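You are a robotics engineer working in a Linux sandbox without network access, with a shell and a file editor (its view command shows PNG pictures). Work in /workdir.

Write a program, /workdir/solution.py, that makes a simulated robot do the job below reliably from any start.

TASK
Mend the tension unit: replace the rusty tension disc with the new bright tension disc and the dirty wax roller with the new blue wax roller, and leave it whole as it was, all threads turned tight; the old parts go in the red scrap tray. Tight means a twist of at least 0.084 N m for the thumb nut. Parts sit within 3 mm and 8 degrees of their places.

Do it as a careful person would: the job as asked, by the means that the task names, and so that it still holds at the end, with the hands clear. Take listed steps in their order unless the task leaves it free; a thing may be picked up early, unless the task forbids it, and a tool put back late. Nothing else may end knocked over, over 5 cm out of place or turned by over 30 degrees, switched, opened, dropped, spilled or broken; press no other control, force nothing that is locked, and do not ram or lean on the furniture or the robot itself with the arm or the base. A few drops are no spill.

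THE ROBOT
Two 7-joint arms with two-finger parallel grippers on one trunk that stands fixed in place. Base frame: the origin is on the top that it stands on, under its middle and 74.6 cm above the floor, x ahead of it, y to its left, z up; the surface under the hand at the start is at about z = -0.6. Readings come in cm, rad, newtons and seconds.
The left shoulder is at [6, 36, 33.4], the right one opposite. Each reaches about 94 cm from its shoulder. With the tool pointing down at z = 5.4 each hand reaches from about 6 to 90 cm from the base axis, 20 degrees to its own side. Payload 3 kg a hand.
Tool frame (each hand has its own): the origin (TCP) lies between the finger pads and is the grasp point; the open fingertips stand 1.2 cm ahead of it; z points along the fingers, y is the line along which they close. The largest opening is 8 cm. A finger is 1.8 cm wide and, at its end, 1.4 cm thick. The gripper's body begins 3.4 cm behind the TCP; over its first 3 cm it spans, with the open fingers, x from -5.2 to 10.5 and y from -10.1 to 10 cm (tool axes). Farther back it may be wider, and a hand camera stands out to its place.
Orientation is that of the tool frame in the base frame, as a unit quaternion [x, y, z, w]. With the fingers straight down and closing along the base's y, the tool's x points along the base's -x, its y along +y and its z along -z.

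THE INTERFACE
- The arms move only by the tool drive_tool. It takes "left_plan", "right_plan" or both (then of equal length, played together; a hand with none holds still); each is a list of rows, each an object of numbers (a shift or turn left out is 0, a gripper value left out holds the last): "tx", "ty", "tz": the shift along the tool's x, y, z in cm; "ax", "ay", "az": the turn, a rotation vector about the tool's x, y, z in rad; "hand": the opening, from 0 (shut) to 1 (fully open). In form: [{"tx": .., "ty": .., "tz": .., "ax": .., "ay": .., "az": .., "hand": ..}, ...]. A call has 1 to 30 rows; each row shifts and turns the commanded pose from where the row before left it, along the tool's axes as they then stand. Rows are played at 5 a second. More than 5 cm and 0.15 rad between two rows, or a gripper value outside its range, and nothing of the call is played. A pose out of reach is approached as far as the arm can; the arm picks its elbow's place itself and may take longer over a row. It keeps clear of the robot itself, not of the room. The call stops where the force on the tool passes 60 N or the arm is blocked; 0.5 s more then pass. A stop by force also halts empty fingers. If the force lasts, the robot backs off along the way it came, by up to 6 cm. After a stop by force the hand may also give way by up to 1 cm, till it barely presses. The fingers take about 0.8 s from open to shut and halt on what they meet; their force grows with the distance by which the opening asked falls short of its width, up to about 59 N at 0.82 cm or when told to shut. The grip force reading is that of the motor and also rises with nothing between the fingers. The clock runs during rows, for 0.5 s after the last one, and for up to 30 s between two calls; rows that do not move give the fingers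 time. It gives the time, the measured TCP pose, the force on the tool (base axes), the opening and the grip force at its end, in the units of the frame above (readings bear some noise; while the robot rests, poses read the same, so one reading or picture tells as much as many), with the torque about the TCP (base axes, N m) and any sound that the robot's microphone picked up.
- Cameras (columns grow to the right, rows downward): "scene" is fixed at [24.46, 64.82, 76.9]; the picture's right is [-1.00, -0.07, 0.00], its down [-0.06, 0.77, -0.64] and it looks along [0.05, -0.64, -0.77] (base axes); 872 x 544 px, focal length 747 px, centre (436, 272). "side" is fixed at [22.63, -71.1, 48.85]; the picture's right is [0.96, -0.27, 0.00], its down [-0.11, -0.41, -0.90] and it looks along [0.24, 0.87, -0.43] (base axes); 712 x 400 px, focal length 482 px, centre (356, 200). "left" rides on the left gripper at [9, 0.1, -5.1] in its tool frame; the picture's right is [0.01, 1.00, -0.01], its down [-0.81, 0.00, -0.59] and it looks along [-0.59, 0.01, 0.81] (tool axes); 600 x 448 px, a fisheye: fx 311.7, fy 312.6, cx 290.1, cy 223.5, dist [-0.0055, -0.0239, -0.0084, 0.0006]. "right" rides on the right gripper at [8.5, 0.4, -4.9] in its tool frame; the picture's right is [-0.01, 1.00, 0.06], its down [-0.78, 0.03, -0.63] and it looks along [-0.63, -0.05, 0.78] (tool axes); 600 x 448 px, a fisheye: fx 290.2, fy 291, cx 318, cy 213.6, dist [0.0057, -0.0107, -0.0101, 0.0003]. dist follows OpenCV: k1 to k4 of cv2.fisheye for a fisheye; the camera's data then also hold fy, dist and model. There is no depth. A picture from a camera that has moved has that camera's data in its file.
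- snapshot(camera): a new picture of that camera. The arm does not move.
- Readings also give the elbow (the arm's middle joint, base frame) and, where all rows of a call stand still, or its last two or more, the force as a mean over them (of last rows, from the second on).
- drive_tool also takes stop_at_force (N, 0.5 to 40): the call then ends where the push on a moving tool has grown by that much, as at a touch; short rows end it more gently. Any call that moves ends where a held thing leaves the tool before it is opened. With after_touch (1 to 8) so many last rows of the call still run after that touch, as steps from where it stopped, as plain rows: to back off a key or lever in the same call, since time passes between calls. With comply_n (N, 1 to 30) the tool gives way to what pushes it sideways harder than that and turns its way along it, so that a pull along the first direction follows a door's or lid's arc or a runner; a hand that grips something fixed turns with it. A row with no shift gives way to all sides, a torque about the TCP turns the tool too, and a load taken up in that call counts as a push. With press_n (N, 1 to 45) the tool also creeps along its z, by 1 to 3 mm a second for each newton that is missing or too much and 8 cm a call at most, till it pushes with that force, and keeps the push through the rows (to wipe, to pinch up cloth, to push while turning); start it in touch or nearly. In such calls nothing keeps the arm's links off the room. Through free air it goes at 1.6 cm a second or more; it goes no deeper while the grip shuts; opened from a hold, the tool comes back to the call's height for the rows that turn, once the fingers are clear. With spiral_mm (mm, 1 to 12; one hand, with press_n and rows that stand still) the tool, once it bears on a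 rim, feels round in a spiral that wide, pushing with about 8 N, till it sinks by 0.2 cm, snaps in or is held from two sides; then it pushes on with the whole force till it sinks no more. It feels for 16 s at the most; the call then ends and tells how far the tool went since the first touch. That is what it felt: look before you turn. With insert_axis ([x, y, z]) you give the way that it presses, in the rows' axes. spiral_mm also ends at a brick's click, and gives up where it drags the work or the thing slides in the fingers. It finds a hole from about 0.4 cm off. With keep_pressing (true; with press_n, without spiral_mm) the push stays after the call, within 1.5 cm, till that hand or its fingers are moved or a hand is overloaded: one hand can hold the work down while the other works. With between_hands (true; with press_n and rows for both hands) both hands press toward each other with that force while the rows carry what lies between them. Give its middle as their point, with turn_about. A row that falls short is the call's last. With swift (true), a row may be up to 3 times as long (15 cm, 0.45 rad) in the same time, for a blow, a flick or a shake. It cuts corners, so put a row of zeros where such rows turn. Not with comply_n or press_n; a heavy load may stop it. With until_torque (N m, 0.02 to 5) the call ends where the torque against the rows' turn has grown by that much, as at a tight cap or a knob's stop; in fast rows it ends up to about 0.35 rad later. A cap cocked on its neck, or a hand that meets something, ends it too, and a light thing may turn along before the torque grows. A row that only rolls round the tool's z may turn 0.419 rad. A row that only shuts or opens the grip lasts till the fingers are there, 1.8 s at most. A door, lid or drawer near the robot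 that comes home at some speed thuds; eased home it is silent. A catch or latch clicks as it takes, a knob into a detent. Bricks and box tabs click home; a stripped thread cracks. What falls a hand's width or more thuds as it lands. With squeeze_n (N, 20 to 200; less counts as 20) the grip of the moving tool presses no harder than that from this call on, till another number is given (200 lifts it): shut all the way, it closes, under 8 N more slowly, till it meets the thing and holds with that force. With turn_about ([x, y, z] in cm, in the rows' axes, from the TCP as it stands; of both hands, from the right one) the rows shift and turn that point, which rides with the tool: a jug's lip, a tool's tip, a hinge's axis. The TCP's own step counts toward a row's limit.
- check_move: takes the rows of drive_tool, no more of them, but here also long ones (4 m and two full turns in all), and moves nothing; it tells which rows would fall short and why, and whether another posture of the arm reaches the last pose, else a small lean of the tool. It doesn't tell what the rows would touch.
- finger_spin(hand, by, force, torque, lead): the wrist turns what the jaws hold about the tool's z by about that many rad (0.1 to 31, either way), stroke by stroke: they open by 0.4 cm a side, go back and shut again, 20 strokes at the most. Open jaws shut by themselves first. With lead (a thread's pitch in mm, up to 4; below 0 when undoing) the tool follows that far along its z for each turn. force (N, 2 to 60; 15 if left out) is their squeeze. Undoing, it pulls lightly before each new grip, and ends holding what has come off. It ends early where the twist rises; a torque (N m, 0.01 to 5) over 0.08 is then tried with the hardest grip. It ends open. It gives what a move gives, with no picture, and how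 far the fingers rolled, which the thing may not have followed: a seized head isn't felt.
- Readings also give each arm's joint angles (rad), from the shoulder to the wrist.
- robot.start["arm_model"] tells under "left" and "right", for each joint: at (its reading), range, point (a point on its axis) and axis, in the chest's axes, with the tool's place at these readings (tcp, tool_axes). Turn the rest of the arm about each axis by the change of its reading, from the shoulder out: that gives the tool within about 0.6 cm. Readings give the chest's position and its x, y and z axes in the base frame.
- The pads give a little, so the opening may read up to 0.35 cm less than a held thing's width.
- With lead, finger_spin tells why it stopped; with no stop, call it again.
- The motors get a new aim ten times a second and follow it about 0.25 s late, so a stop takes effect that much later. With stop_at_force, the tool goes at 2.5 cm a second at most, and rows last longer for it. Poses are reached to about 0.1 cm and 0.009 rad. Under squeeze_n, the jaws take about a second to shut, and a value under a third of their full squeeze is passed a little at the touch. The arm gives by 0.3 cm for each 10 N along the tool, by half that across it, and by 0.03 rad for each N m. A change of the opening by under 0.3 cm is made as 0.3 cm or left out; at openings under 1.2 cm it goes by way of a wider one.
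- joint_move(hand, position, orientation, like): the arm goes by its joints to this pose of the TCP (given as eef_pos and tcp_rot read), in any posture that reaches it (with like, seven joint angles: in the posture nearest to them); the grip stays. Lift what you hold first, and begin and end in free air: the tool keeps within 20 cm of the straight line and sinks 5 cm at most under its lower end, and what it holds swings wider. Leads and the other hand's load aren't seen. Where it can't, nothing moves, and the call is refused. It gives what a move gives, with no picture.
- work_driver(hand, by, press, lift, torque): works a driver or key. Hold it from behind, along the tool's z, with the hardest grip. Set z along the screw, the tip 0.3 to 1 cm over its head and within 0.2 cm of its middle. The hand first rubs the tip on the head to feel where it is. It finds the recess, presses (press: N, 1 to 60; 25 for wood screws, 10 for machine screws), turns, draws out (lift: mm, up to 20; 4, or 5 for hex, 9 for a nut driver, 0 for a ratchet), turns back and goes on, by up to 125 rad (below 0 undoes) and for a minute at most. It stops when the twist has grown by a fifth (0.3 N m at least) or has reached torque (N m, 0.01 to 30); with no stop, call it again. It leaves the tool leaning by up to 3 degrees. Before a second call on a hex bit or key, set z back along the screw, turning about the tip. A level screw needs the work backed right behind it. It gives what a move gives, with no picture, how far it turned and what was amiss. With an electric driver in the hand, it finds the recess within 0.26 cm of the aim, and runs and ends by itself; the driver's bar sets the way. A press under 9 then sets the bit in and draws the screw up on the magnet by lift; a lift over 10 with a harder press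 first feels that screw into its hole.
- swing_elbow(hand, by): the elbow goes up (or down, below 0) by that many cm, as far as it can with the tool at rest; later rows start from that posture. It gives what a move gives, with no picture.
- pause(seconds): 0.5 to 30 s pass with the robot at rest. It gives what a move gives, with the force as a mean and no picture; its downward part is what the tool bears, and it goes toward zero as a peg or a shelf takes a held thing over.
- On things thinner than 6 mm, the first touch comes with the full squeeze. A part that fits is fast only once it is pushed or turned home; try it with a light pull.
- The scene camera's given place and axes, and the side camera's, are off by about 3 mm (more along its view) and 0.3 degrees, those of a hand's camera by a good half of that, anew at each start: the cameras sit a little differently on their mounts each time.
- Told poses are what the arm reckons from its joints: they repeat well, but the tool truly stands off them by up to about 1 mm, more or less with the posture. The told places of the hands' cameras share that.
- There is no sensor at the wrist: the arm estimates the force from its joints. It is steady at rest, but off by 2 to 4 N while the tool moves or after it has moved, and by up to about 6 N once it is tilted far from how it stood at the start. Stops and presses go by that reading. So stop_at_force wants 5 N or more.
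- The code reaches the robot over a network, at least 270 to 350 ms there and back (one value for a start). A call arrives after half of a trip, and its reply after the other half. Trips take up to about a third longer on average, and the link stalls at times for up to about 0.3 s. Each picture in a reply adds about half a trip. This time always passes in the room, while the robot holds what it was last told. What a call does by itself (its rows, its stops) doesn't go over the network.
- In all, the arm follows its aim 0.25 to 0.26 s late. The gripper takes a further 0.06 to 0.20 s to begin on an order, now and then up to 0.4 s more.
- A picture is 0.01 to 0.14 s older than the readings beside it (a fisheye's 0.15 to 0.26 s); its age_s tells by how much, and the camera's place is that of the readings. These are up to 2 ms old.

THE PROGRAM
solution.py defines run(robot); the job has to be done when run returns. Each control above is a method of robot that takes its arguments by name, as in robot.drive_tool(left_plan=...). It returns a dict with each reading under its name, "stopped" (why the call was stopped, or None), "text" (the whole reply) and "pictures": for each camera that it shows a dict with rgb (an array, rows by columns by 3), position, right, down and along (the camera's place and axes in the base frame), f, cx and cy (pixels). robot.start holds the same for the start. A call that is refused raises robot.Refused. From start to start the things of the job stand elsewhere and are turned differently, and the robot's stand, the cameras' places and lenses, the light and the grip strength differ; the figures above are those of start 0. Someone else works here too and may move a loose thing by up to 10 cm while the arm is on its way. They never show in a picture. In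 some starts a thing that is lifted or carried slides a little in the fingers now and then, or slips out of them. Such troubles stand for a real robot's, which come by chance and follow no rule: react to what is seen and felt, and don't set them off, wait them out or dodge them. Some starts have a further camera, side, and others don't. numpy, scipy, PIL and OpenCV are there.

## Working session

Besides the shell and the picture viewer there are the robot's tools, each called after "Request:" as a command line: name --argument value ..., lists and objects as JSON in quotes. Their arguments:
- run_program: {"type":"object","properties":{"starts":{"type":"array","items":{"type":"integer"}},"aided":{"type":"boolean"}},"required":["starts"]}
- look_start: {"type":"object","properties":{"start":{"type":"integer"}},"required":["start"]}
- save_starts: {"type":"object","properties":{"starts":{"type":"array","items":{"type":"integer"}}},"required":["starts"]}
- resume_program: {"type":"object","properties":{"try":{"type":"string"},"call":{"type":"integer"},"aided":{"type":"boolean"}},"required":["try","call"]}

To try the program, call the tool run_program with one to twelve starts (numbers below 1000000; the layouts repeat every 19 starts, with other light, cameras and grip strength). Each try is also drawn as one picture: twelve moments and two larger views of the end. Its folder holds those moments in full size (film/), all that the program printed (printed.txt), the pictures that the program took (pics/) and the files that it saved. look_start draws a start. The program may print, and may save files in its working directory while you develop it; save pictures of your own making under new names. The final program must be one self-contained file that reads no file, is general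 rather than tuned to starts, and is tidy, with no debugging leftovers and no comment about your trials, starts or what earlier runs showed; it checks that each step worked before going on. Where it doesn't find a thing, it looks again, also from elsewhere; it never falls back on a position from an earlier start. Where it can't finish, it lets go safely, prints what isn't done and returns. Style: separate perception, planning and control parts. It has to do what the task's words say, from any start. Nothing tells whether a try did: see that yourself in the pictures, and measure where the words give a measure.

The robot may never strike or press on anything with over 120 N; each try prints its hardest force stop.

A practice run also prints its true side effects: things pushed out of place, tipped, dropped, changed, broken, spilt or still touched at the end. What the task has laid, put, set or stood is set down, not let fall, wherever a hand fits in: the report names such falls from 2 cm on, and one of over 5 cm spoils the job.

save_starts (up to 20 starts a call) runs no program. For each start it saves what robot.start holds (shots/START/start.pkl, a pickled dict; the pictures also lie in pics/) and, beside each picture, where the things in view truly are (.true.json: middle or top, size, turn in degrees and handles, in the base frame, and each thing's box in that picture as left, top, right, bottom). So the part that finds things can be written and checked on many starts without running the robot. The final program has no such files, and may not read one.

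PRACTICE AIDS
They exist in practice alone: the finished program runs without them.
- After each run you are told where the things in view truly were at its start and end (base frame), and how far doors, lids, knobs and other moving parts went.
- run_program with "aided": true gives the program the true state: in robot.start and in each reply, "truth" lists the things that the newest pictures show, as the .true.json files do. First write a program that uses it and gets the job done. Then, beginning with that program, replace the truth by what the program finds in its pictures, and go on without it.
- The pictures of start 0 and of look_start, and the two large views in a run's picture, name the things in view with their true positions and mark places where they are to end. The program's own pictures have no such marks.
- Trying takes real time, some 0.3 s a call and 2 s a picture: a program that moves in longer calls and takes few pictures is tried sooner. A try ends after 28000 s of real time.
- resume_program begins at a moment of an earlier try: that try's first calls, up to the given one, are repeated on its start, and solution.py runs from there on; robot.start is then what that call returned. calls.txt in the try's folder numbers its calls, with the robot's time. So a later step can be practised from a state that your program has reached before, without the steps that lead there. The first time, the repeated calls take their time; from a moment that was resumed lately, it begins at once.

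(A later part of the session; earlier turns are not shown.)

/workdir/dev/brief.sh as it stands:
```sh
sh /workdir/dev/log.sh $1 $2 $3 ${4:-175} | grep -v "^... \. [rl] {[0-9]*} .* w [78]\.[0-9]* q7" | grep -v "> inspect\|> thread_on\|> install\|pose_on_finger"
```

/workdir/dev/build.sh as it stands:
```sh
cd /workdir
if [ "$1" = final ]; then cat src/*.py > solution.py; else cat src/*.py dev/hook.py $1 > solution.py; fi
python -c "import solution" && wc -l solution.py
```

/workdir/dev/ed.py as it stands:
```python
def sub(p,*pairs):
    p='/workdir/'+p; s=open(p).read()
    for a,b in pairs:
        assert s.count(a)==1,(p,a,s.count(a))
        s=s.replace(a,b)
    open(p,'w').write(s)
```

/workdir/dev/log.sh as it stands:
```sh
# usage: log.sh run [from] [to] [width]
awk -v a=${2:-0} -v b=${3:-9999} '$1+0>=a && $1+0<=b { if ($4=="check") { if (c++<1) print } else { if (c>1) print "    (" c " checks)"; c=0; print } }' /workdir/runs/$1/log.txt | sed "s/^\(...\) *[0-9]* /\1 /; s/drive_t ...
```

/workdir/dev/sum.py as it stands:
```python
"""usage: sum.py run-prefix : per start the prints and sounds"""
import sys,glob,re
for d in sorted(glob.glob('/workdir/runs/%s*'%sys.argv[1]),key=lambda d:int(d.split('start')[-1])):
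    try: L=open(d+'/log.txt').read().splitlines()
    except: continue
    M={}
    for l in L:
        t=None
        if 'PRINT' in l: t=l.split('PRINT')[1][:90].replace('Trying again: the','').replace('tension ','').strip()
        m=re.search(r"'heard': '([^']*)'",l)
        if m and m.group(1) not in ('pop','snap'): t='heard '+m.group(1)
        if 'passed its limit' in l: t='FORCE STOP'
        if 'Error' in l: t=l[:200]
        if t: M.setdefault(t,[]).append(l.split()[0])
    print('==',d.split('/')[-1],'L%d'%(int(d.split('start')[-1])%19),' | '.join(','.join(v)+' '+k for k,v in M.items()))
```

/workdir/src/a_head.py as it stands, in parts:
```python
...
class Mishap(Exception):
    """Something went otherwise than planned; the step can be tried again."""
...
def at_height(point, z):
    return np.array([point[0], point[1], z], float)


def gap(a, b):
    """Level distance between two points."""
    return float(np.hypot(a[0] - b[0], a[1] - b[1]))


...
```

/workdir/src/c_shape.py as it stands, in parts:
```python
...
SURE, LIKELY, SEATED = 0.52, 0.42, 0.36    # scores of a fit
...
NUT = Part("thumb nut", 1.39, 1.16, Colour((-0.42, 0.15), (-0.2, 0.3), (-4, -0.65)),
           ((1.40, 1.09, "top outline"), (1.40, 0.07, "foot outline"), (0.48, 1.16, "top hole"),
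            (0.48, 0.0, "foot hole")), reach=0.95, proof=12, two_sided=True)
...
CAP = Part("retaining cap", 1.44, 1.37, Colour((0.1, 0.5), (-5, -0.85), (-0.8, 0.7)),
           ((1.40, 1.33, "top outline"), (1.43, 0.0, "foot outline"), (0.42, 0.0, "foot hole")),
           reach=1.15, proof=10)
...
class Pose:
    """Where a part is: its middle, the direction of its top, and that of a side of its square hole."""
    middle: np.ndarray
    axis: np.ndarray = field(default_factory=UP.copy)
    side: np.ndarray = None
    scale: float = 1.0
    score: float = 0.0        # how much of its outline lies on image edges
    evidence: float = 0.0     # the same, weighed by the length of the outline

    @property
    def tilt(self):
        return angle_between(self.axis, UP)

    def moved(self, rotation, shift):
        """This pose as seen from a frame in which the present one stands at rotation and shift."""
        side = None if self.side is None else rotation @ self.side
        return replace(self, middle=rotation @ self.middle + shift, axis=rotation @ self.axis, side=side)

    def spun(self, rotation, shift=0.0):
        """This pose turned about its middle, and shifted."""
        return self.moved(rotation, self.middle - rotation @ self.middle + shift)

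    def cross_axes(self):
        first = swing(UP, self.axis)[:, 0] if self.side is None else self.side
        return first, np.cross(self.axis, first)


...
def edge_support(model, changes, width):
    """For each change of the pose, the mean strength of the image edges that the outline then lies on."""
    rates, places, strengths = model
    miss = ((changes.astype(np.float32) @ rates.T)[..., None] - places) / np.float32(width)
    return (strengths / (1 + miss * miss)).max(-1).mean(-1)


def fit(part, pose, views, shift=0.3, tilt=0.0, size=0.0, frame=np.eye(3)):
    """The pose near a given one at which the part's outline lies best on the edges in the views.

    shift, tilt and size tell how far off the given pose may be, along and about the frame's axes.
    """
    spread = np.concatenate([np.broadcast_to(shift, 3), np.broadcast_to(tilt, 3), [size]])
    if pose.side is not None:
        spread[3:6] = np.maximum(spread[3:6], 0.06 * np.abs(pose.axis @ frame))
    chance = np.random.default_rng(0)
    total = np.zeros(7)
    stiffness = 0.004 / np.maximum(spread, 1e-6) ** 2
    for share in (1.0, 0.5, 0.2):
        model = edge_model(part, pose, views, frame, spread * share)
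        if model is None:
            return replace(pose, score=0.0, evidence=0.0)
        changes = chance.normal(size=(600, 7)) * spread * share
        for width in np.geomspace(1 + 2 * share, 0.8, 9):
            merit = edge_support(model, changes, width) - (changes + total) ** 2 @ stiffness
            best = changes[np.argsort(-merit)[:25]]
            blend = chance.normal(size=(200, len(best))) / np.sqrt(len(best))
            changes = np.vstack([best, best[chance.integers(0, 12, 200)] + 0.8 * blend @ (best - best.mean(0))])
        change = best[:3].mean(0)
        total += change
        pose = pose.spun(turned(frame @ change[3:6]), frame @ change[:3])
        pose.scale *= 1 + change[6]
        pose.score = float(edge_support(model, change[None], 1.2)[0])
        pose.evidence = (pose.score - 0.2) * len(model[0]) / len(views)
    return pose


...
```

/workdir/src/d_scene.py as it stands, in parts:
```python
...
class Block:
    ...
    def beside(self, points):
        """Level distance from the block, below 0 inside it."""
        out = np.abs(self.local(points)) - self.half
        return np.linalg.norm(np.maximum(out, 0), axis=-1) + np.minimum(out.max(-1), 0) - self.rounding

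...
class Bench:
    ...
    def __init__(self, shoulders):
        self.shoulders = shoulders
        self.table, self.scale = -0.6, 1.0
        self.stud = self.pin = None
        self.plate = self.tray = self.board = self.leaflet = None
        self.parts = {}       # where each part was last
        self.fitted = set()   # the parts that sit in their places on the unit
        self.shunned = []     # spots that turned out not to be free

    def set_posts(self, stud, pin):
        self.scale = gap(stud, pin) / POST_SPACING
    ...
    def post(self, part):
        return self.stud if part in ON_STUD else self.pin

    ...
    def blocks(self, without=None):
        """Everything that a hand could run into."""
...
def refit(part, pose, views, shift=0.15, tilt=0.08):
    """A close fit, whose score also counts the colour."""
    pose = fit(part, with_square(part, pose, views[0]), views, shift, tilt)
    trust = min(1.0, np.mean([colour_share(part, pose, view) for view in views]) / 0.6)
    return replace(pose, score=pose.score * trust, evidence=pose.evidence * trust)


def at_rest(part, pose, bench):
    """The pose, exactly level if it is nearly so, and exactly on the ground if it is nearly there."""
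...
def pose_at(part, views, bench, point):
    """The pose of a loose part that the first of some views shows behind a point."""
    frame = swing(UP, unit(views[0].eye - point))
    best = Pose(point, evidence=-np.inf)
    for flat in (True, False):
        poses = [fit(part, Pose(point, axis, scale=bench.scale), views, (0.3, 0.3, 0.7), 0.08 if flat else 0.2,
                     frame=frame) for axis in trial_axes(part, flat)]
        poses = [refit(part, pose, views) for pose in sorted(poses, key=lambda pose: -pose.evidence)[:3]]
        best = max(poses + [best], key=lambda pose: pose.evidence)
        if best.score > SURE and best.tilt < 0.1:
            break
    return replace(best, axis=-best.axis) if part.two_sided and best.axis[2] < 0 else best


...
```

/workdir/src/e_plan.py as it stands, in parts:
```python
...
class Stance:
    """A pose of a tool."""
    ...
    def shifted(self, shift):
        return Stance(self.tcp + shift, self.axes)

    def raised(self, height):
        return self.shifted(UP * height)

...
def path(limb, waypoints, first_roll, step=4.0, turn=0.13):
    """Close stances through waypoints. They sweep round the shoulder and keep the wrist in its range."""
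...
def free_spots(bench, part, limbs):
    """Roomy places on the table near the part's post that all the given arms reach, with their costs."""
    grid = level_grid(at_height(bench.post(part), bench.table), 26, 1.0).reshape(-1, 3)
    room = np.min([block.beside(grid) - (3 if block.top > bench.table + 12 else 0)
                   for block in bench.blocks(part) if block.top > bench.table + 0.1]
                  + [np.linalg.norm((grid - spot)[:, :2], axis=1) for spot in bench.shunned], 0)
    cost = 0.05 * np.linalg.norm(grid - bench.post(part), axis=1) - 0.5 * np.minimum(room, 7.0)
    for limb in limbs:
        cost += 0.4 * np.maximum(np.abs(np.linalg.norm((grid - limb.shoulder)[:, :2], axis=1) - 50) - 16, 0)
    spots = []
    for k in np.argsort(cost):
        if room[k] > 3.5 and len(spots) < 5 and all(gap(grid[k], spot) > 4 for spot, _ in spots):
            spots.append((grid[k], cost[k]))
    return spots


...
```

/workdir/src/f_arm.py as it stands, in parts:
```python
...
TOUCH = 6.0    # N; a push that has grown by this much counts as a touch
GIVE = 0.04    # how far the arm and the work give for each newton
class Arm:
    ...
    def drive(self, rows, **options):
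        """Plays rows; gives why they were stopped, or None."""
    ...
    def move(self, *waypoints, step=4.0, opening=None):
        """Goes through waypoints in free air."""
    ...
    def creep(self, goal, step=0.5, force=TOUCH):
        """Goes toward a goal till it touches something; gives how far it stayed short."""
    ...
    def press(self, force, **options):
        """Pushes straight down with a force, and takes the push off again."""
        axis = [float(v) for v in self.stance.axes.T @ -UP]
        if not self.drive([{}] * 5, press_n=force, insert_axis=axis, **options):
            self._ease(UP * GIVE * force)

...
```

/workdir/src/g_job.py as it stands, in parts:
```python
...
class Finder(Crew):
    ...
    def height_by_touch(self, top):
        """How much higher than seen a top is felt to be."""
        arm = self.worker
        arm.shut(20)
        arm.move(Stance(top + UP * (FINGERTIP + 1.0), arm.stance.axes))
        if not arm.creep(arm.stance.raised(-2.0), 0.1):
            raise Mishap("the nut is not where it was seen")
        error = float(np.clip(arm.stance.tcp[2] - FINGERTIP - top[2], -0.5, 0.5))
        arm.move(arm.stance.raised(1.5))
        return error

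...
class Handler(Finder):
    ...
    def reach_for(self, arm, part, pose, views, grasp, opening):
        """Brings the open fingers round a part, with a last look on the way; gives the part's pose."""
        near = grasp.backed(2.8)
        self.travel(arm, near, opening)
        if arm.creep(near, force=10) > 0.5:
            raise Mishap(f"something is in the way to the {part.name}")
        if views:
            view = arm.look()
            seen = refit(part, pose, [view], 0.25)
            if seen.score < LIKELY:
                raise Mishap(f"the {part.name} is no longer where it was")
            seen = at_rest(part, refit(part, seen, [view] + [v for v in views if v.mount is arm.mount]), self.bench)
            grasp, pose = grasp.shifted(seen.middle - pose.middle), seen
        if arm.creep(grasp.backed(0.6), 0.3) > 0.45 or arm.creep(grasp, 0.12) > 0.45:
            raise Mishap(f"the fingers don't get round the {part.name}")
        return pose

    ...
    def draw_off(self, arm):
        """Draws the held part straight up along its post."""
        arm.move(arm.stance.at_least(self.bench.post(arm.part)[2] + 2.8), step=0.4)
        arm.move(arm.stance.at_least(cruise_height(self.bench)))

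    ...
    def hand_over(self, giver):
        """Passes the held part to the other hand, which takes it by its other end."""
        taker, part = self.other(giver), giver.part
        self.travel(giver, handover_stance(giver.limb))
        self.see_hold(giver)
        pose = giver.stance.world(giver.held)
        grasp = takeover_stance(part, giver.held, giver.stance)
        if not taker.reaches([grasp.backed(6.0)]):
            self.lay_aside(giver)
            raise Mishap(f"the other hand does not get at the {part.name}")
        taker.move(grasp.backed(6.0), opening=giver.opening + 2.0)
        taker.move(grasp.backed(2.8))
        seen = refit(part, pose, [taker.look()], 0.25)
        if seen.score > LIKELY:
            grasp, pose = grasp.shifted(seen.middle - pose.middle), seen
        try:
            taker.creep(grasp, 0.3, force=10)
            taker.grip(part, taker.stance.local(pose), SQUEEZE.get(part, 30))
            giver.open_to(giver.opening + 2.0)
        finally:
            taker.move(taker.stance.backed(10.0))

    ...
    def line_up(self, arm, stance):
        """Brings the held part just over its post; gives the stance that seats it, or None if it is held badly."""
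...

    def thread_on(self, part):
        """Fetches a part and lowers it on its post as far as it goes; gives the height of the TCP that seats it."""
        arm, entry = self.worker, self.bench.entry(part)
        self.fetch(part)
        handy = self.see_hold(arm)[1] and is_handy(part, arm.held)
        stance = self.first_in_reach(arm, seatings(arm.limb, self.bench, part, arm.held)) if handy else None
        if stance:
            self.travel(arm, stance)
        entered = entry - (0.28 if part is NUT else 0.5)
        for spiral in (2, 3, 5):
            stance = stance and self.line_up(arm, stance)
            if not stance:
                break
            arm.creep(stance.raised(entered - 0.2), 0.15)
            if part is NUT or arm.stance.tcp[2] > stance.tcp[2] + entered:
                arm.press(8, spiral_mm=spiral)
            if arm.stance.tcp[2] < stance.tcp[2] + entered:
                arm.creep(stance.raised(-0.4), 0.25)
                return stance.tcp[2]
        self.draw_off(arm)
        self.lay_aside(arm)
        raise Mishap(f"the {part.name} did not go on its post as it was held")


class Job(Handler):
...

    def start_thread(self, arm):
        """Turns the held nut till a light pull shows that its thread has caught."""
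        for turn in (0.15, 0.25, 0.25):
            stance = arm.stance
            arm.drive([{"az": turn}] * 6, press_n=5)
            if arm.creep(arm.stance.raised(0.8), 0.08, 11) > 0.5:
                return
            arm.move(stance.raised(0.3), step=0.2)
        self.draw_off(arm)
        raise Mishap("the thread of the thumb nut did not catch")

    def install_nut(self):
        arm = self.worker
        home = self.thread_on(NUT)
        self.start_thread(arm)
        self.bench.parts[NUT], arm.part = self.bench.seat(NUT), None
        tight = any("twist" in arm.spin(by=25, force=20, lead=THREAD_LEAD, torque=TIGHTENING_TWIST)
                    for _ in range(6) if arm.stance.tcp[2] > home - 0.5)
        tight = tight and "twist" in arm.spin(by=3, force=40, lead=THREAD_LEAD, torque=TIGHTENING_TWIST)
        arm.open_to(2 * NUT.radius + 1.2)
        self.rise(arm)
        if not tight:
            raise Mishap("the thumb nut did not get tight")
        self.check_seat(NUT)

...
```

View /workdir/v/t.png

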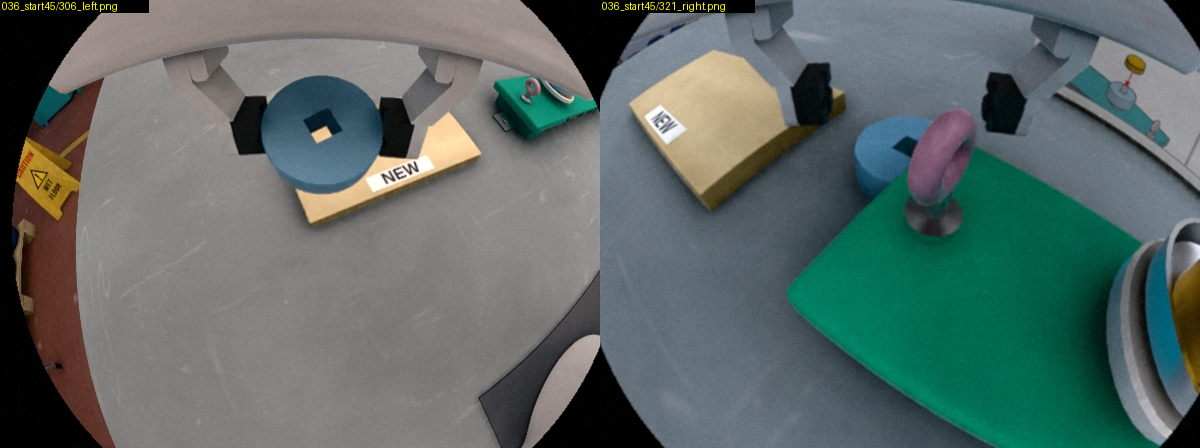

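```bash
cd /workdir && cat > /tmp/e.py <<'E'
import sys; sys.path.insert(0,'/workdir/dev')
from ed import sub
sub('src/c_shape.py',
('''    def moved(self, rotation, shift):''','''    @property
    def merit(self):
        """Ranks fits against each other; evidence alone would favour the side of a part that shows more edges."""
        return self.evidence * self.score ** 1.5

    def moved(self, rotation, shift):'''),
('''            merit = edge_support(model, changes, width) - (changes + total) ** 2 @ stiffness
            best = changes[np.argsort(-merit)[:25]]''','''            cost = (changes + total) ** 2 @ stiffness - edge_support(model, changes, width)
            best = changes[np.argsort(cost)[:25]]'''))
sub('src/d_scene.py',
('''    best = Pose(point, evidence=-np.inf)
    for flat in (True, False):''','''    fits = []
    for flat in (True, False):'''),
('''        poses = [refit(part, pose, views) for pose in sorted(poses, key=lambda pose: -pose.evidence)[:3]]
        best = max(poses + [best], key=lambda pose: pose.evidence)
''','''        fits += [refit(part, pose, views) for pose in sorted(poses, key=lambda pose: -pose.merit)[:3]]
        best = max(fits, key=lambda pose: pose.merit)
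'''),
('''        self.shunned = []     # spots that turned out not to be free
''','''        self.shunned = []     # spots that turned out not to be free
        self.missed = []      # places where a hand on its way to a part did not see it
'''))
sub('src/g_job.py',
('''            if seen.score < LIKELY:
                raise Mishap(f"the {part.name} is no longer where it was")
            seen = at_rest(part, refit(part, seen, [view] + [v for v in views if v.mount is arm.mount]), self.bench)
            grasp, pose = grasp.shifted(seen.middle - pose.middle), seen
''','''            if seen.score > LIKELY:
                seen = at_rest(part, refit(part, seen, [view] + [v for v in views if v.mount is arm.mount]), self.bench)
                grasp, pose = grasp.shifted(seen.middle - pose.middle), seen
            elif all(gap(pose.middle, place) > 0.5 for place in self.bench.missed):    # found twice, it is only hidden
                self.bench.missed.append(pose.middle)
                raise Mishap(f"the {part.name} is not to be seen where it was")
'''),
('''    def thread_on(self, part):
        """Fetches a part and lowers it on its post as far as it goes; gives the height of the TCP that seats it."""
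        arm, entry = self.worker, self.bench.entry(part)
''','''    def enter(self, arm, mouth, spiral):
        """Lowers the held part past the stance in which it meets its post's end; gives whether it went on."""
        arm.creep(mouth.raised(-0.7), 0.15)
        if arm.part is NUT or arm.stance.tcp[2] > mouth.tcp[2] - 0.5:
            arm.press(8, spiral_mm=spiral)
        return self.start_thread(arm) if arm.part is NUT else arm.stance.tcp[2] < mouth.tcp[2] - 0.5

    def start_thread(self, arm):
        """Turns the held nut till a light pull shows that its thread has caught; gives whether it did."""
        for turn in (0.15, 0.25, 0.25):
            stance = arm.stance
            arm.drive([{"az": turn}] * 6, press_n=5)
            if arm.creep(arm.stance.raised(0.8), 0.08, 11) > 0.5:
                return True
            arm.move(stance.raised(0.3), step=0.2)
        return False

    def thread_on(self, part):
        """Fetches a part and starts it on its post; gives the stance that seats it."""
        arm = self.worker
'''),
('''        entered = entry - (0.28 if part is NUT else 0.5)
        for spiral in (2, 3, 5):
            stance = stance and self.line_up(arm, stance)
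            if not stance:
                break
            arm.creep(stance.raised(entered - 0.2), 0.15)
            if part is NUT or arm.stance.tcp[2] > stance.tcp[2] + entered:
                arm.press(8, spiral_mm=spiral)
            if arm.stance.tcp[2] < stance.tcp[2] + entered:
                arm.creep(stance.raised(-0.4), 0.25)
                return stance.tcp[2]
''','''        for spiral in (2, 3, 5):
            stance = stance and self.line_up(arm, stance)
            if stance and self.enter(arm, stance.raised(self.bench.entry(part)), spiral):
                return stance
'''),
('''        arm = self.worker
        if self.thread_on(part) < arm.stance.tcp[2] - 0.35:
            arm.press(8, spiral_mm=2)
''','''        arm, home = self.worker, self.thread_on(part)
        if arm.creep(home.raised(-0.4), 0.25) > 0.75:
            arm.press(8, spiral_mm=2)
'''),
('''        arm = self.worker
        home = self.thread_on(CAP)
        for force in (14, 26, 40):
            if not arm.snapped:
                arm.creep(Stance(at_height(arm.stance.tcp, home - 0.4 - GIVE * force), arm.stance.axes), 0.15, force)
''','''        arm, home = self.worker, self.thread_on(CAP)
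        for force in (TOUCH, 14, 26, 40):
            if not arm.snapped:
                arm.creep(arm.stance.raised(home.tcp[2] - arm.stance.tcp[2] - 0.4 - GIVE * force), 0.15, force)
'''),
('''    def start_thread(self, arm):
        """Turns the held nut till a light pull shows that its thread has caught."""
        for turn in (0.15, 0.25, 0.25):
            stance = arm.stance
            arm.drive([{"az": turn}] * 6, press_n=5)
            if arm.creep(arm.stance.raised(0.8), 0.08, 11) > 0.5:
                return
            arm.move(stance.raised(0.3), step=0.2)
        self.draw_off(arm)
        raise Mishap("the thread of the thumb nut did not catch")

    def install_nut(self):
        arm = self.worker
        home = self.thread_on(NUT)
        self.start_thread(arm)
''','''    def install_nut(self):
        arm, home = self.worker, self.thread_on(NUT)
'''),
('''if arm.stance.tcp[2] > home - 0.5)''','''if arm.stance.tcp[2] > home.tcp[2] - 0.5)'''))
E
python /tmp/e.py && sh dev/build.sh; sh dev/brief.sh 036_start21 178 195 220
```

```text
1838 solution.py
178 = pose_on_post bright disc P([34.46 9.89 5.41] ax[-0.01 -0.01 1. ] q0.53 e60) TRUE [34.4 9.9 5.4] t0 y91.0 @178
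178 = inspect_post P([34.46 9.89 5.41] ax[-0. 0. 1.] q0.53 e60) TRUE [34.4 9.9 5.4] t0 y91.0 @178
179 . check right hand would fall short: row 3 4 (row 3: the arm would meet the other arm; short by 5.8 cm and 0.314 rad; another posture of the arm reaches the last pose)
    (2 checks)
183 = pose_at weight P([23.42 19.08 0.49] ax[-0. -0.1 1. ] q0.88 e41) TRUE [23.3 18.9 0.9] t0 y-107.0 @183
186 . joint_move r {position: [24.42 20.240000000000002 36.0] like: [0.25 -0.265 0.154 2.271 0.045 1.136 0.379] orientation: [-0.5867886720677424 0.8097401153042719 0.0 0.0]} [24.43 20.27 36.01] F [0.0 0.1 2.1] Tz -0.08 
186 PRINT Trying again: the right hand did not get where it was sent.
```

```bash
cd /workdir && grep -E "^(18[0-9]|19[0-3]) " runs/036_start21/log.txt | cut -c1-260; grep -c "check" runs/036_*/log.txt; grep -h "\. check" runs/036_*/log.txt runs/032_*/log.txt | sed -e 's/.*(row [0-9]*: //' -e 's/;.*//' | sort | uniq -c
```

```text
180   527    . check right hand would fall short: row 4, 5 (row 4: the arm would meet the other arm; short by 1.6 cm and 0.122 rad; another posture of the arm reaches the last pose)
182   535    . drive_tool r {'right_plan': 19} [25.72, 21.66, 12.76] F [0.5, -0.4, 0.3] Tz -0.14 w 8.0 q7 0.047  
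183   535    = pose_at tension weight P([23.42 19.08  0.49] ax[-0.  -0.1  1. ] q0.88 e41) TRUE [23.3, 18.9, 0.9] t0 y-107.0 @183
185   538    . drive_tool r {'right_plan': 7} [24.42, 20.24, 12.77] F [0.3, -0.5, 0.6] Tz -0.25 w 8.0 q7 0.192  
186   543    . joint_move r {'position': [24.42, 20.240000000000002, 36.0], 'like': [0.25, -0.265, 0.154, 2.271, 0.045, 1.136, 0.379], 'orientation': [-0.5867886720677424, 0.8097401153042719, 0.0, 0.0]} [24.43, 20.27, 36.01] F [0.0, 0.1, 2.1] Tz -0.08 w 8.0 q7
186   543 PRINT Trying again: the right hand did not get where it was sent.
186   543 > install tension weight
186   543  > thread_on tension weight
187   549   . drive_tool r {'right_plan': 26} [36.02, -44.94, 36.21] F [0.4, 0.6, 1.7] Tz -0.01 w 8.0 q7 -0.176  
188   551   . drive_tool l {'left_plan': 7} [38.03, 48.0, 27.95] F [-0.7, 0.5, 0.1] Tz 0.02 w 8.0 q7 -0.197  
190   554   . drive_tool l {'left_plan': 9} [37.88, 21.97, 28.03] F [0.2, -0.6, -1.1] Tz -0.05 w 8.0 q7 0.243  
192   558   . drive_tool l {'left_plan': 12} [36.22, 58.08, 35.96] F [0.3, -0.1, -0.6] Tz -0.06 w 8.0 q7 -0.442  
193   561   . drive_tool r {'right_plan': 10} [38.0, -18.08, 27.91] F [-0.6, -1.5, 1.6] Tz -0.21 w 8.0 q7 0.309  
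runs/036_start21/log.txt:9
runs/036_start29/log.txt:7
runs/036_start30/log.txt:3
runs/036_start41/log.txt:7
runs/036_start43/log.txt:7
runs/036_start44/log.txt:7
runs/036_start45/log.txt:4
runs/036_start46/log.txt:7
runs/036_start47/log.txt:1
runs/036_start48/log.txt:7
     12 the arm would meet the other arm
```

```bash
cd /workdir && cat > /tmp/e.py <<'E'
import sys; sys.path.insert(0,'/workdir/dev')
from ed import sub
sub('src/e_plan.py',
('''    room = np.min([block.beside(grid) - (3 if block.top > bench.table + 12 else 0)
                   for block in bench.blocks(part) if block.top > bench.table + 0.1]
                  + [np.linalg.norm((grid - spot)[:, :2], axis=1) for spot in bench.shunned], 0)
    cost = 0.05 * np.linalg.norm(grid - bench.post(part), axis=1) - 0.5 * np.minimum(room, 7.0)
    for limb in limbs:
        cost += 0.4 * np.maximum(np.abs(np.linalg.norm((grid - limb.shoulder)[:, :2], axis=1) - 50) - 16, 0)
''','''
    def distance(point):
        return np.linalg.norm((grid - point)[:, :2], axis=1)

    room = np.min([block.beside(grid) - (3 if block.top > bench.table + 12 else 0)
                   for block in bench.blocks(part) if block.top > bench.table + 0.1]
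                  + [distance(spot) for spot in bench.shunned], 0)
    cost = 0.05 * distance(bench.post(part)) - 0.5 * np.minimum(room, 7.0)
    cost += sum(0.15 * np.maximum(30 - distance(shoulder), 0) for shoulder in bench.shoulders.values())
    cost += sum(0.4 * np.maximum(np.abs(distance(limb.shoulder) - 50) - 16, 0) for limb in limbs)
'''))
E
python /tmp/e.py && sh dev/build.sh
```

```text
1842 solution.py
```

Request:
run_program --starts '[30,45,47,48,49,50,51,52,53,54]' --aided true

```text
start 30: the program ran to its end; ended at 1194 s after 397 calls; force stops 0; side effects: none; picture: runs/037_start30/film.png
truly, at the start (base frame, cm): bed disc middle [31.1, 18.7, 4.2], turned -91.0 degrees; bright tension disc middle [21.3, 24.2, 0.2], turned 24.0 degrees; tension weight middle [31.1, 18.7, 5.8], turned -91.0 degrees; blue wax roller middle [31.7, 39.8, 1.6], turned -9.0 degrees; thumb nut middle [31.1, 18.7, 7.9], turned -91.0 degrees; retaining cap middle [30.9, 9.1, 6.5], turned -91.0 degrees; rusty tension disc middle [31.1, 18.7, 5.1], turned -91.0 degrees; dirty wax roller middle [30.9, 9.1, 4.7], turned -91.0 degrees; scrap top [31.0, -17.3, 0.1], turned -109.0 degrees; leaflet middle [57.3, 15.5, 13.8], turned -103.0 degrees
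truly, at the end (base frame, cm): bed disc middle [31.1, 18.7, 4.2], turned -91.0 degrees; bright tension disc middle [31.1, 18.6, 5.1], turned 69.0 degrees; tension weight middle [31.1, 18.7, 5.8], turned -92.0 degrees; blue wax roller middle [30.9, 9.0, 4.7], turned -94.0 degrees; thumb nut middle [31.1, 18.7, 7.9], turned 170.0 degrees; retaining cap middle [30.9, 9.1, 6.5], turned -93.0 degrees; rusty tension disc middle [31.9, -14.7, 0.5], turned -121.0 degrees; dirty wax roller middle [30.1, -20.0, 0.8], turned -121.0 degrees; scrap top [31.0, -17.3, 0.1], turned -109.0 degrees
[396] The tension unit is mended.

start 45: the program ran to its end; ended at 1089 s after 369 calls; force stops 0; side effects: none; picture: runs/037_start45/film.png
truly, at the start (base frame, cm): bed disc middle [34.4, 17.4, 4.5], turned -95.0 degrees; bright tension disc middle [24.4, 18.5, 0.3], turned 12.0 degrees; tension weight middle [34.4, 17.4, 6.1], turned -95.0 degrees; blue wax roller middle [32.1, 48.9, 1.2], turned -89.0 degrees; thumb nut middle [34.4, 17.4, 8.3], turned -95.0 degrees; retaining cap middle [33.5, 7.5, 6.8], turned -95.0 degrees; rusty tension disc middle [34.4, 17.4, 5.4], turned -95.0 degrees; dirty wax roller middle [33.5, 7.5, 5.0], turned -95.0 degrees; scrap top [33.0, -18.8, 0.2], turned -114.0 degrees; leaflet middle [58.0, 3.4, 12.7], turned -101.0 degrees; red scrap tray middle [33.0, -18.8, 1.4], turned -114.0 degrees
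truly, at the end (base frame, cm): bed disc middle [34.3, 17.4, 4.5], turned -95.0 degrees; bright tension disc middle [34.3, 17.4, 5.4], turned 43.0 degrees; tension weight middle [34.3, 17.3, 6.1], turned -96.0 degrees; blue wax roller middle [33.5, 7.5, 5.0], turned 177.0 degrees; thumb nut middle [34.4, 17.4, 8.3], turned 64.0 degrees; retaining cap middle [33.5, 7.5, 6.8], turned -95.0 degrees; rusty tension disc middle [34.2, -16.3, 0.7], turned -130.0 degrees; dirty wax roller middle [31.9, -21.3, 1.0], turned -122.0 degrees; scrap top [33.0, -18.8, 0.2], turned -114.0 degrees; red scrap tray middle [33.0, -18.8, 1.4], turned -114.0 degrees
[368] The tension unit is mended.

start 47: the program ran to its end; ended at 1054 s after 382 calls; force stops 0; side effects: none; picture: runs/037_start47/film.png
truly, at the start (base frame, cm): bed disc middle [35.0, 10.4, 4.2], turned -89.0 degrees; bright tension disc middle [48.9, 32.5, 0.1], turned 13.0 degrees; tension weight middle [35.0, 10.4, 5.7], turned -89.0 degrees; blue wax roller middle [43.0, 21.5, 0.4], turned 102.0 degrees; thumb nut middle [35.0, 10.4, 7.8], turned -89.0 degrees; retaining cap middle [35.2, 0.8, 6.4], turned -89.0 degrees; rusty tension disc middle [35.0, 10.4, 5.0], turned -89.0 degrees; dirty wax roller middle [35.2, 0.8, 4.6], turned -89.0 degrees; scrap top [37.6, -22.1, 0.0], turned -75.0 degrees; leaflet middle [66.5, -3.9, 11.8], turned -87.0 degrees; red scrap tray middle [37.6, -22.1, 1.2], turned -75.0 degrees
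truly, at the end (base frame, cm): bed disc middle [35.1, 10.4, 4.2], turned -84.0 degrees; bright tension disc middle [35.1, 10.4, 5.0], turned -2.0 degrees; tension weight middle [35.1, 10.4, 5.7], turned -87.0 degrees; blue wax roller middle [35.2, 0.7, 4.6], turned 91.0 degrees; thumb nut middle [35.0, 10.4, 7.8], turned 113.0 degrees; retaining cap middle [35.2, 0.8, 6.4], turned -89.0 degrees; rusty tension disc middle [37.0, -19.3, 0.5], turned -81.0 degrees; dirty wax roller middle [38.2, -24.6, 0.8], turned -73.0 degrees; scrap top [37.6, -22.1, 0.0], turned -75.0 degrees; red scrap tray middle [37.6, -22.1, 1.2], turned -75.0 degrees
[381] The tension unit is mended.

start 48: the program ran to its end; ended at 1230 s after 405 calls; force stops 0; side effects: none; picture: runs/037_start48/film.png
truly, at the start (base frame, cm): bed disc middle [25.9, 17.3, 3.7], turned -85.0 degrees; bright tension disc middle [42.1, 49.7, -0.4], turned -161.0 degrees; tension weight middle [25.9, 17.3, 5.2], turned -85.0 degrees; blue wax roller middle [35.4, 39.4, -0.1], turned 175.0 degrees; thumb nut middle [25.9, 17.3, 7.2], turned -85.0 degrees; retaining cap middle [26.8, 7.9, 5.8], turned -85.0 degrees; rusty tension disc middle [25.9, 17.3, 4.5], turned -85.0 degrees; dirty wax roller middle [26.8, 7.9, 4.1], turned -85.0 degrees; scrap top [28.5, -15.7, -0.4], turned -86.0 degrees; leaflet middle [55.4, 14.3, 12.1], turned -80.0 degrees; red scrap tray middle [28.5, -15.7, 0.6], turned -86.0 degrees
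truly, at the end (base frame, cm): bed disc middle [25.9, 17.3, 3.7], turned -85.0 degrees; bright tension disc middle [25.9, 17.2, 4.5], turned 169.0 degrees; tension weight middle [25.9, 17.2, 5.2], turned -88.0 degrees; blue wax roller middle [26.7, 7.9, 4.1], turned -175.0 degrees; thumb nut middle [25.9, 17.3, 7.2], turned 119.0 degrees; retaining cap middle [26.8, 7.9, 5.8], turned -85.0 degrees; rusty tension disc middle [28.3, -12.9, 0.0], turned -101.0 degrees; dirty wax roller middle [28.7, -18.4, 0.3], turned -85.0 degrees; scrap top [28.5, -15.7, -0.4], turned -86.0 degrees
[404] The tension unit is mended.

start 49: the program ran to its end; ended at 1185 s after 427 calls; force stops 2, the hardest at 74 N; side effects: none; picture: runs/037_start49/film.png
truly, at the start (base frame, cm): bed disc middle [31.1, 18.7, 4.2], turned -91.0 degrees; bright tension disc middle [21.3, 24.2, 0.2], turned 24.0 degrees; tension weight middle [31.1, 18.7, 5.8], turned -91.0 degrees; blue wax roller middle [31.7, 39.8, 1.6], turned -9.0 degrees; thumb nut middle [31.1, 18.7, 7.9], turned -91.0 degrees; retaining cap middle [30.9, 9.1, 6.5], turned -91.0 degrees; rusty tension disc middle [31.1, 18.7, 5.1], turned -91.0 degrees; dirty wax roller middle [30.9, 9.1, 4.7], turned -91.0 degrees; scrap top [31.0, -17.3, 0.1], turned -109.0 degrees; leaflet middle [57.3, 15.5, 13.8], turned -103.0 degrees; red scrap tray middle [31.0, -17.3, 1.1], turned -109.0 degrees
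truly, at the end (base frame, cm): bed disc middle [31.1, 18.7, 4.2], turned -91.0 degrees; bright tension disc middle [31.2, 18.7, 5.1], turned 70.0 degrees; tension weight middle [31.1, 18.6, 5.8], turned -91.0 degrees; blue wax roller middle [30.9, 9.0, 4.7], turned -92.0 degrees; thumb nut middle [31.1, 18.7, 7.9], turned 158.0 degrees; retaining cap middle [30.9, 9.1, 6.5], turned -93.0 degrees; rusty tension disc middle [31.9, -14.7, 0.5], turned -127.0 degrees; dirty wax roller middle [30.1, -20.1, 0.8], turned -121.0 degrees; scrap top [31.0, -17.3, 0.1], turned -109.0 degrees
[426] The tension unit is mended.

start 50: the program ran to its end; ended at 668 s after 255 calls; force stops 0; side effects: none; picture: runs/037_start50/film.png
truly, at the start (base frame, cm): bed disc middle [35.4, 5.3, 4.2], turned -91.0 degrees; bright tension disc middle [52.0, 15.1, 0.0], turned -156.0 degrees; tension weight middle [35.4, 5.3, 5.7], turned -91.0 degrees; blue wax roller middle [44.1, -2.6, 0.3], turned 154.0 degrees; thumb nut middle [35.4, 5.3, 7.8], turned -91.0 degrees; retaining cap middle [35.2, -4.5, 6.4], turned -91.0 degrees; rusty tension disc middle [35.4, 5.3, 5.0], turned -91.0 degrees; dirty wax roller middle [35.2, -4.5, 4.6], turned -91.0 degrees; scrap top [37.5, -29.5, -0.1], turned -78.0 degrees; leaflet middle [68.7, 0.5, 13.6], turned -89.0 degrees; red scrap tray middle [37.5, -29.5, 1.0], turned -78.0 degrees
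truly, at the end (base frame, cm): bed disc middle [35.4, 5.3, 4.2], turned -91.0 degrees; bright tension disc middle [35.3, 5.4, 5.0], turned -133.0 degrees; tension weight middle [46.5, 15.1, 0.5], turned 153.0 degrees; blue wax roller middle [44.1, -2.6, 0.3], turned 154.0 degrees; thumb nut middle [24.3, 5.4, 0.1], turned -105.0 degrees; retaining cap middle [35.2, -4.5, 6.4], turned -91.0 degrees; rusty tension disc middle [38.0, -32.2, 0.4], turned -92.0 degrees; dirty wax roller middle [35.2, -4.5, 4.6], turned -91.0 degrees; scrap top [37.6, -29.5, -0.1], turned -78.0 degrees; red scrap tray middle [37.6, -29.5, 1.0], turned -78.0 degrees
[243] Stopped, as the spot for the tension weight is taken. Not done: put the weight back; screw the thumb nut tight

start 51: the program ran to its end; ended at 1169 s after 418 calls; force stops 0; side effects: none; picture: runs/037_start51/film.png
truly, at the start (base frame, cm): bed disc middle [39.4, 19.4, 4.2], turned -95.0 degrees; bright tension disc middle [31.5, 6.3, 0.1], turned 133.0 degrees; tension weight middle [39.4, 19.4, 5.8], turned -95.0 degrees; blue wax roller middle [44.6, 38.2, 1.6], turned -143.0 degrees; thumb nut middle [39.4, 19.4, 7.9], turned -95.0 degrees; retaining cap middle [38.5, 9.7, 6.5], turned -95.0 degrees; rusty tension disc middle [39.4, 19.4, 5.1], turned -95.0 degrees; dirty wax roller middle [38.5, 9.7, 4.7], turned -95.0 degrees; scrap top [37.6, -15.5, 0.0], turned -101.0 degrees; leaflet middle [63.3, 3.3, 14.0], turned -95.0 degrees; red scrap tray middle [37.6, -15.5, 1.1], turned -101.0 degrees
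truly, at the end (base frame, cm): bed disc middle [39.4, 19.4, 4.2], turned -95.0 degrees; bright tension disc middle [39.4, 19.4, 5.1], turned -152.0 degrees; tension weight middle [39.4, 19.4, 5.8], turned -105.0 degrees; blue wax roller middle [38.5, 9.7, 4.7], turned 174.0 degrees; thumb nut middle [39.4, 19.4, 7.9], turned 102.0 degrees; retaining cap middle [38.5, 9.7, 6.5], turned -95.0 degrees; rusty tension disc middle [38.1, -12.9, 0.5], turned -137.0 degrees; dirty wax roller middle [36.9, -18.4, 0.8], turned -125.0 degrees; scrap top [37.6, -15.5, 0.0], turned -101.0 degrees
[417] Stopped, as the rusty tension disc is not to be found. Not done: check that the rusty disc is in the tray; che

start 52: the program ran to its end; ended at 1275 s after 457 calls; force stops 0; side effects: none; picture: runs/037_start52/film.png
truly, at the start (base frame, cm): bed disc middle [32.5, 19.6, 4.3], turned -86.0 degrees; bright tension disc middle [27.0, 58.9, 0.3], turned 36.0 degrees; tension weight middle [32.5, 19.6, 5.8], turned -86.0 degrees; blue wax roller middle [40.0, 35.8, 0.6], turned 52.0 degrees; thumb nut middle [32.5, 19.6, 7.9], turned -86.0 degrees; retaining cap middle [33.1, 10.3, 6.5], turned -86.0 degrees; rusty tension disc middle [32.5, 19.6, 5.1], turned -86.0 degrees; dirty wax roller middle [33.1, 10.3, 4.8], turned -86.0 degrees; scrap top [36.7, -16.4, 0.3], turned -88.0 degrees; leaflet middle [60.3, 25.0, 13.2], turned -73.0 degrees
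truly, at the end (base frame, cm): bed disc middle [32.5, 19.6, 4.3], turned -81.0 degrees; bright tension disc middle [32.5, 19.6, 5.1], turned -60.0 degrees; tension weight middle [32.5, 19.6, 5.8], turned -32.0 degrees; blue wax roller middle [33.1, 10.3, 4.8], turned 4.0 degrees; thumb nut middle [32.5, 19.6, 7.9], turned 103.0 degrees; retaining cap middle [33.1, 10.3, 6.5], turned -87.0 degrees; rusty tension disc middle [36.8, -13.7, 0.7], turned -81.0 degrees; dirty wax roller middle [36.9, -19.2, 1.0], turned -87.0 degrees; scrap top [36.8, -16.4, 0.3], turned -88.0 degrees
[456] The tension unit is mended.

start 53: the program ran to its end; ended at 486 s after 175 calls; force stops 1, the hardest at 60 N; side effects: none; picture: runs/037_start53/film.png
truly, at the start (base frame, cm): bed disc middle [28.0, 17.2, 4.5], turned -86.0 degrees; bright tension disc middle [37.4, 22.3, 0.3], turned -129.0 degrees; tension weight middle [28.0, 17.2, 6.1], turned -86.0 degrees; blue wax roller middle [25.7, 41.3, 1.8], turned -142.0 degrees; thumb nut middle [28.0, 17.2, 8.2], turned -86.0 degrees; retaining cap middle [28.6, 7.4, 6.8], turned -86.0 degrees; rusty tension disc middle [28.0, 17.2, 5.3], turned -86.0 degrees; dirty wax roller middle [28.6, 7.4, 4.9], turned -86.0 degrees; scrap top [33.2, -16.0, 0.2], turned -95.0 degrees; leaflet middle [57.9, 13.1, 13.6], turned -81.0 degrees
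truly, at the end (base frame, cm): bed disc middle [27.9, 17.2, 4.5], turned -84.0 degrees; bright tension disc middle [37.4, 22.3, 0.3], turned -129.0 degrees; tension weight middle [26.3, -8.2, 1.2], turned 159.0 degrees; blue wax roller middle [25.7, 41.3, 1.8], turned -142.0 degrees; thumb nut middle [17.9, 8.3, 0.4], turned -120.0 degrees; retaining cap middle [28.6, 7.4, 6.8], turned -86.0 degrees; rusty tension disc middle [27.9, 17.2, 5.3], turned -84.0 degrees; dirty wax roller middle [28.6, 7.4, 4.9], turned -86.0 degrees; scrap top [33.3, -16.1, 0.2], turned -96.0 degrees
[174] Stopped, as the fingers don't get round the tension weight. Not done: take the weight off; scrap the rusty dis

start 54: the program ran to its end; ended at 1008 s after 372 calls; force stops 0; side effects: none; picture: runs/037_start54/film.png
truly, at the start (base frame, cm): bed disc middle [36.9, 10.9, 4.5], turned -86.0 degrees; bright tension disc middle [40.5, 37.3, 1.6], turned -12.0 degrees; tension weight middle [36.9, 10.9, 6.0], turned -86.0 degrees; blue wax roller middle [27.3, 14.9, 0.7], turned -157.0 degrees; thumb nut middle [36.9, 10.9, 8.1], turned -86.0 degrees; retaining cap middle [37.5, 1.2, 6.7], turned -86.0 degrees; rusty tension disc middle [36.9, 10.9, 5.3], turned -86.0 degrees; dirty wax roller middle [37.5, 1.2, 4.9], turned -86.0 degrees; scrap top [39.0, -22.9, 0.3], turned -91.0 degrees; leaflet middle [59.2, 11.3, 12.9], turned -90.0 degrees; red scrap tray middle [39.0, -22.9, 1.4], turned -91.0 degrees
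truly, at the end (base frame, cm): bed disc middle [36.9, 10.8, 4.5], turned -90.0 degrees; bright tension disc middle [36.9, 10.8, 5.3], turned -77.0 degrees; tension weight middle [36.9, 10.8, 6.0], turned -86.0 degrees; blue wax roller middle [37.6, 1.2, 4.9], turned -86.0 degrees; thumb nut middle [36.9, 10.9, 8.1], turned 91.0 degrees; retaining cap middle [37.5, 1.2, 6.7], turned -87.0 degrees; rusty tension disc middle [38.9, -20.1, 0.8], turned -87.0 degrees; dirty wax roller middle [38.8, -25.7, 1.1], turned -101.0 degrees; scrap top [39.0, -22.9, 0.3], turned -91.0 degrees; red scrap tray middle [39.0, -22.9, 1.4], turned -91.0 degrees
[371] The tension unit is mended.
```

```bash
cd /workdir && python dev/sum.py 037 | cut -c1-200 | head -70
```

```text
== 037_start30 L11 396 The unit is mended.
== 037_start45 L7 368 The unit is mended.
== 037_start47 L9 175 weight is not to be seen where it was. | 381 The unit is mended.
== 037_start48 L10 404 The unit is mended.
== 037_start49 L11 65 weight slipped out of the fingers. | 67,69 FORCE STOP | 68,70,73 right hand did not get where it was sent. | 426 The unit is mended.
== 037_start50 L12 115 bright disc is not to be seen where it was. | 165 heard thud | 166 weight slipped out of the fingers. | 187,194,201,208,215,222,229,236,243 spot for the weight is taken. | 243 S
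== 037_start51 L13 417 Stopped, as the rusty disc is not to be found. Not done: check that the rusty dis
== 037_start52 L14 179 weight is not to be seen where it was. | 312,356,369 blue wax roller is not to be seen where it was. | 456 The unit is mended.
== 037_start53 L15 70 heard thud | 71 weight slipped out of the fingers. | 84,106,116,150 Trying again: something is in the way to the weight. | 96,128,140,162,174 fingers don't get round the weight. 
== 037_start54 L16 371 The unit is mended.
```

```bash
cd /workdir && sh dev/brief.sh 037_start49 56 100 210
```

```text
 57 . r {6} [19.95 9.65 12.36] F [-0.9 -0.2 2.9] Tz -0.03 w 3.7 q7 0.644 
 57 > remove weight
 58 > reach_for right weight S([31.02 18.7 6.98] yaw1.05 z[0. 0.])
 59 . r {6} [31.08 18.65 12.5] F [1.2 0.6 2.3] Tz 0.09 w 4.12 q7 0.312 
 60 . r {6 saf: 10} [31.0 18.77 9.84] F [1.2 0.0 3.5] Tz 0.2 w 4.12 q7 0.33 
 61 . r {8 saf: 6.0} [30.98 18.54 7.61] F [0.2 1.1 3.9] Tz 0.33 w 4.12 q7 0.339 
 62 . r {6 saf: 6.0} [31.03 18.81 7.0] F [0.4 1.3 3.8] Tz -0.04 w 4.12 q7 0.36 
 62 = reach_for P([31.02 18.7 5.78] ax[0. 0. 1.] q0.00 e0) TRUE [31.1 18.7 5.8] t0 y-91.0 @62
 62 > take right weight
 63 . r {3 squeeze_n: 30} [31.02 18.8 6.97] F [0.6 1.4 3.9] Tz -0.05 w 2.66 q7 0.36 
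 63 > loosen right
 64 . r {6} [31.02 18.78 8.62] F [-0.1 0.5 2.3] Tz -0.06 w 1.46 q7 0.346 row 6: the held thing left the tool 
 65 PRINT Trying again: the weight slipped out of the fingers.
 65 > remove weight
 67 . r {11} [31.03 18.76 8.66] F [0.1 0.4 2.2] Tz -0.07 w 0.7 q7 0.342 row 2: the force on the tool passed its limit at 72 N (the readings are from after the stop) 
 68 PRINT Trying again: the right hand did not get where it was sent.
 68 > remove weight
 69 . r {22} [31.02 18.73 8.73] F [0.4 -0.5 3.3] Tz 0.0 w 0.73 q7 0.339 row 2: the force on the tool passed its limit at 74 N (the readings are from after the stop) 
 70 PRINT Trying again: the right hand did not get where it was sent.
 70 > remove weight
 71 . r {22} [32.57 14.29 15.42] F [-0.3 1.2 2.8] Tz -0.06 w 0.0 q7 0.246 row 3: the held thing left the tool 
 73 . joint_move r {position: [32.58 14.29 36.0] like: [0.456 0.119 0.091 1.983 -0.012 1.038 0.553] orientation: [-0.516156916405418 0.8564940383019897 0.0 0.0]} [32.63 14.24 36.01] F [-0.5 1.4 0.6] Tz -0.04 w 
 73 PRINT Trying again: the right hand did not get where it was sent.
 73 > remove weight
 74 . r {23} [35.82 -44.98 36.24] F [0.9 -1.3 0.8] Tz -0.04 w 0.0 q7 -0.194 
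 83 = likely_places weight ([30.79 10.79 3.88],[31.34 18.17 3.88],[26.79 79.74 0.69]) TRUE [31.1 18.7 5.8] t0 y-92.0 @83
 87 = pose_at weight P([42.96 91.68 0.69] ax[0. 0. 1.] q0.00 e0) TRUE [31.1 18.7 5.8] t0 y-92.0 @87
 87 = pose_at weight P([25.05 90.1 1.07] ax[-0.21 0.84 0.49] q0.05 e-1) TRUE [31.1 18.7 5.8] t0 y-92.0 @87
 87 = pose_at weight P([25.91 93.85 -0.13] ax[0.87 0.36 0.32] q0.24 e2) TRUE [31.1 18.7 5.8] t0 y-92.0 @87
 91 = pose_at weight P([ 28.17 -53.47 2.25] ax[-0.01 -0.99 0.15] q0.61 e21) TRUE [31.1 18.7 5.8] t0 y-92.0 @91
 91 = pose_at weight P([ 21.89 -53.4 1.87] ax[-0.03 -0.99 0.13] q0.54 e17) TRUE [31.1 18.7 5.8] t0 y-92.0 @91
 91 = pose_at weight P([ 38.82 -54.73 0.85] ax[0.28 0.96 0. ] q0.42 e13) TRUE [31.1 18.7 5.8] t0 y-92.0 @91
 91 = pose_at weight P([ 41.37 -51.83 1.18] ax[-0.23 -0.97 0.04] q0.43 e9) TRUE [31.1 18.7 5.8] t0 y-92.0 @91
 97 = pose_at weight P([ 28.36 -53.68 1.76] ax[-0.01 -0.99 0.11] q0.33 e6) TRUE [31.1 18.7 5.8] t0 y-92.0 @97
100 = pose_at weight P([ 51.32 -52.93 1.61] ax[-0.33 -0.92 0.22] q0.32 e5) TRUE [31.1 18.7 5.8] t0 y-92.0 @100
100 = pose_at weight P([ 33.87 -52.16 -0.64] ax[-0.03 -1. 0.03] q0.64 e21) TRUE [31.1 18.7 5.8] t0 y-92.0 @100
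100 = pose_at weight P([ 40.89 -52.32 -0.16] ax[-0.03 -1. 0.03] q0.63 e21) TRUE [31.1 18.7 5.8] t0 y-92.0 @100
100 = pose_at weight P([ 40.9 -55.23 -0.3 ] ax[-0.01 -0.98 0.19] q0.64 e21) TRUE [31.1 18.7 5.8] t0 y-92.0 @100
```

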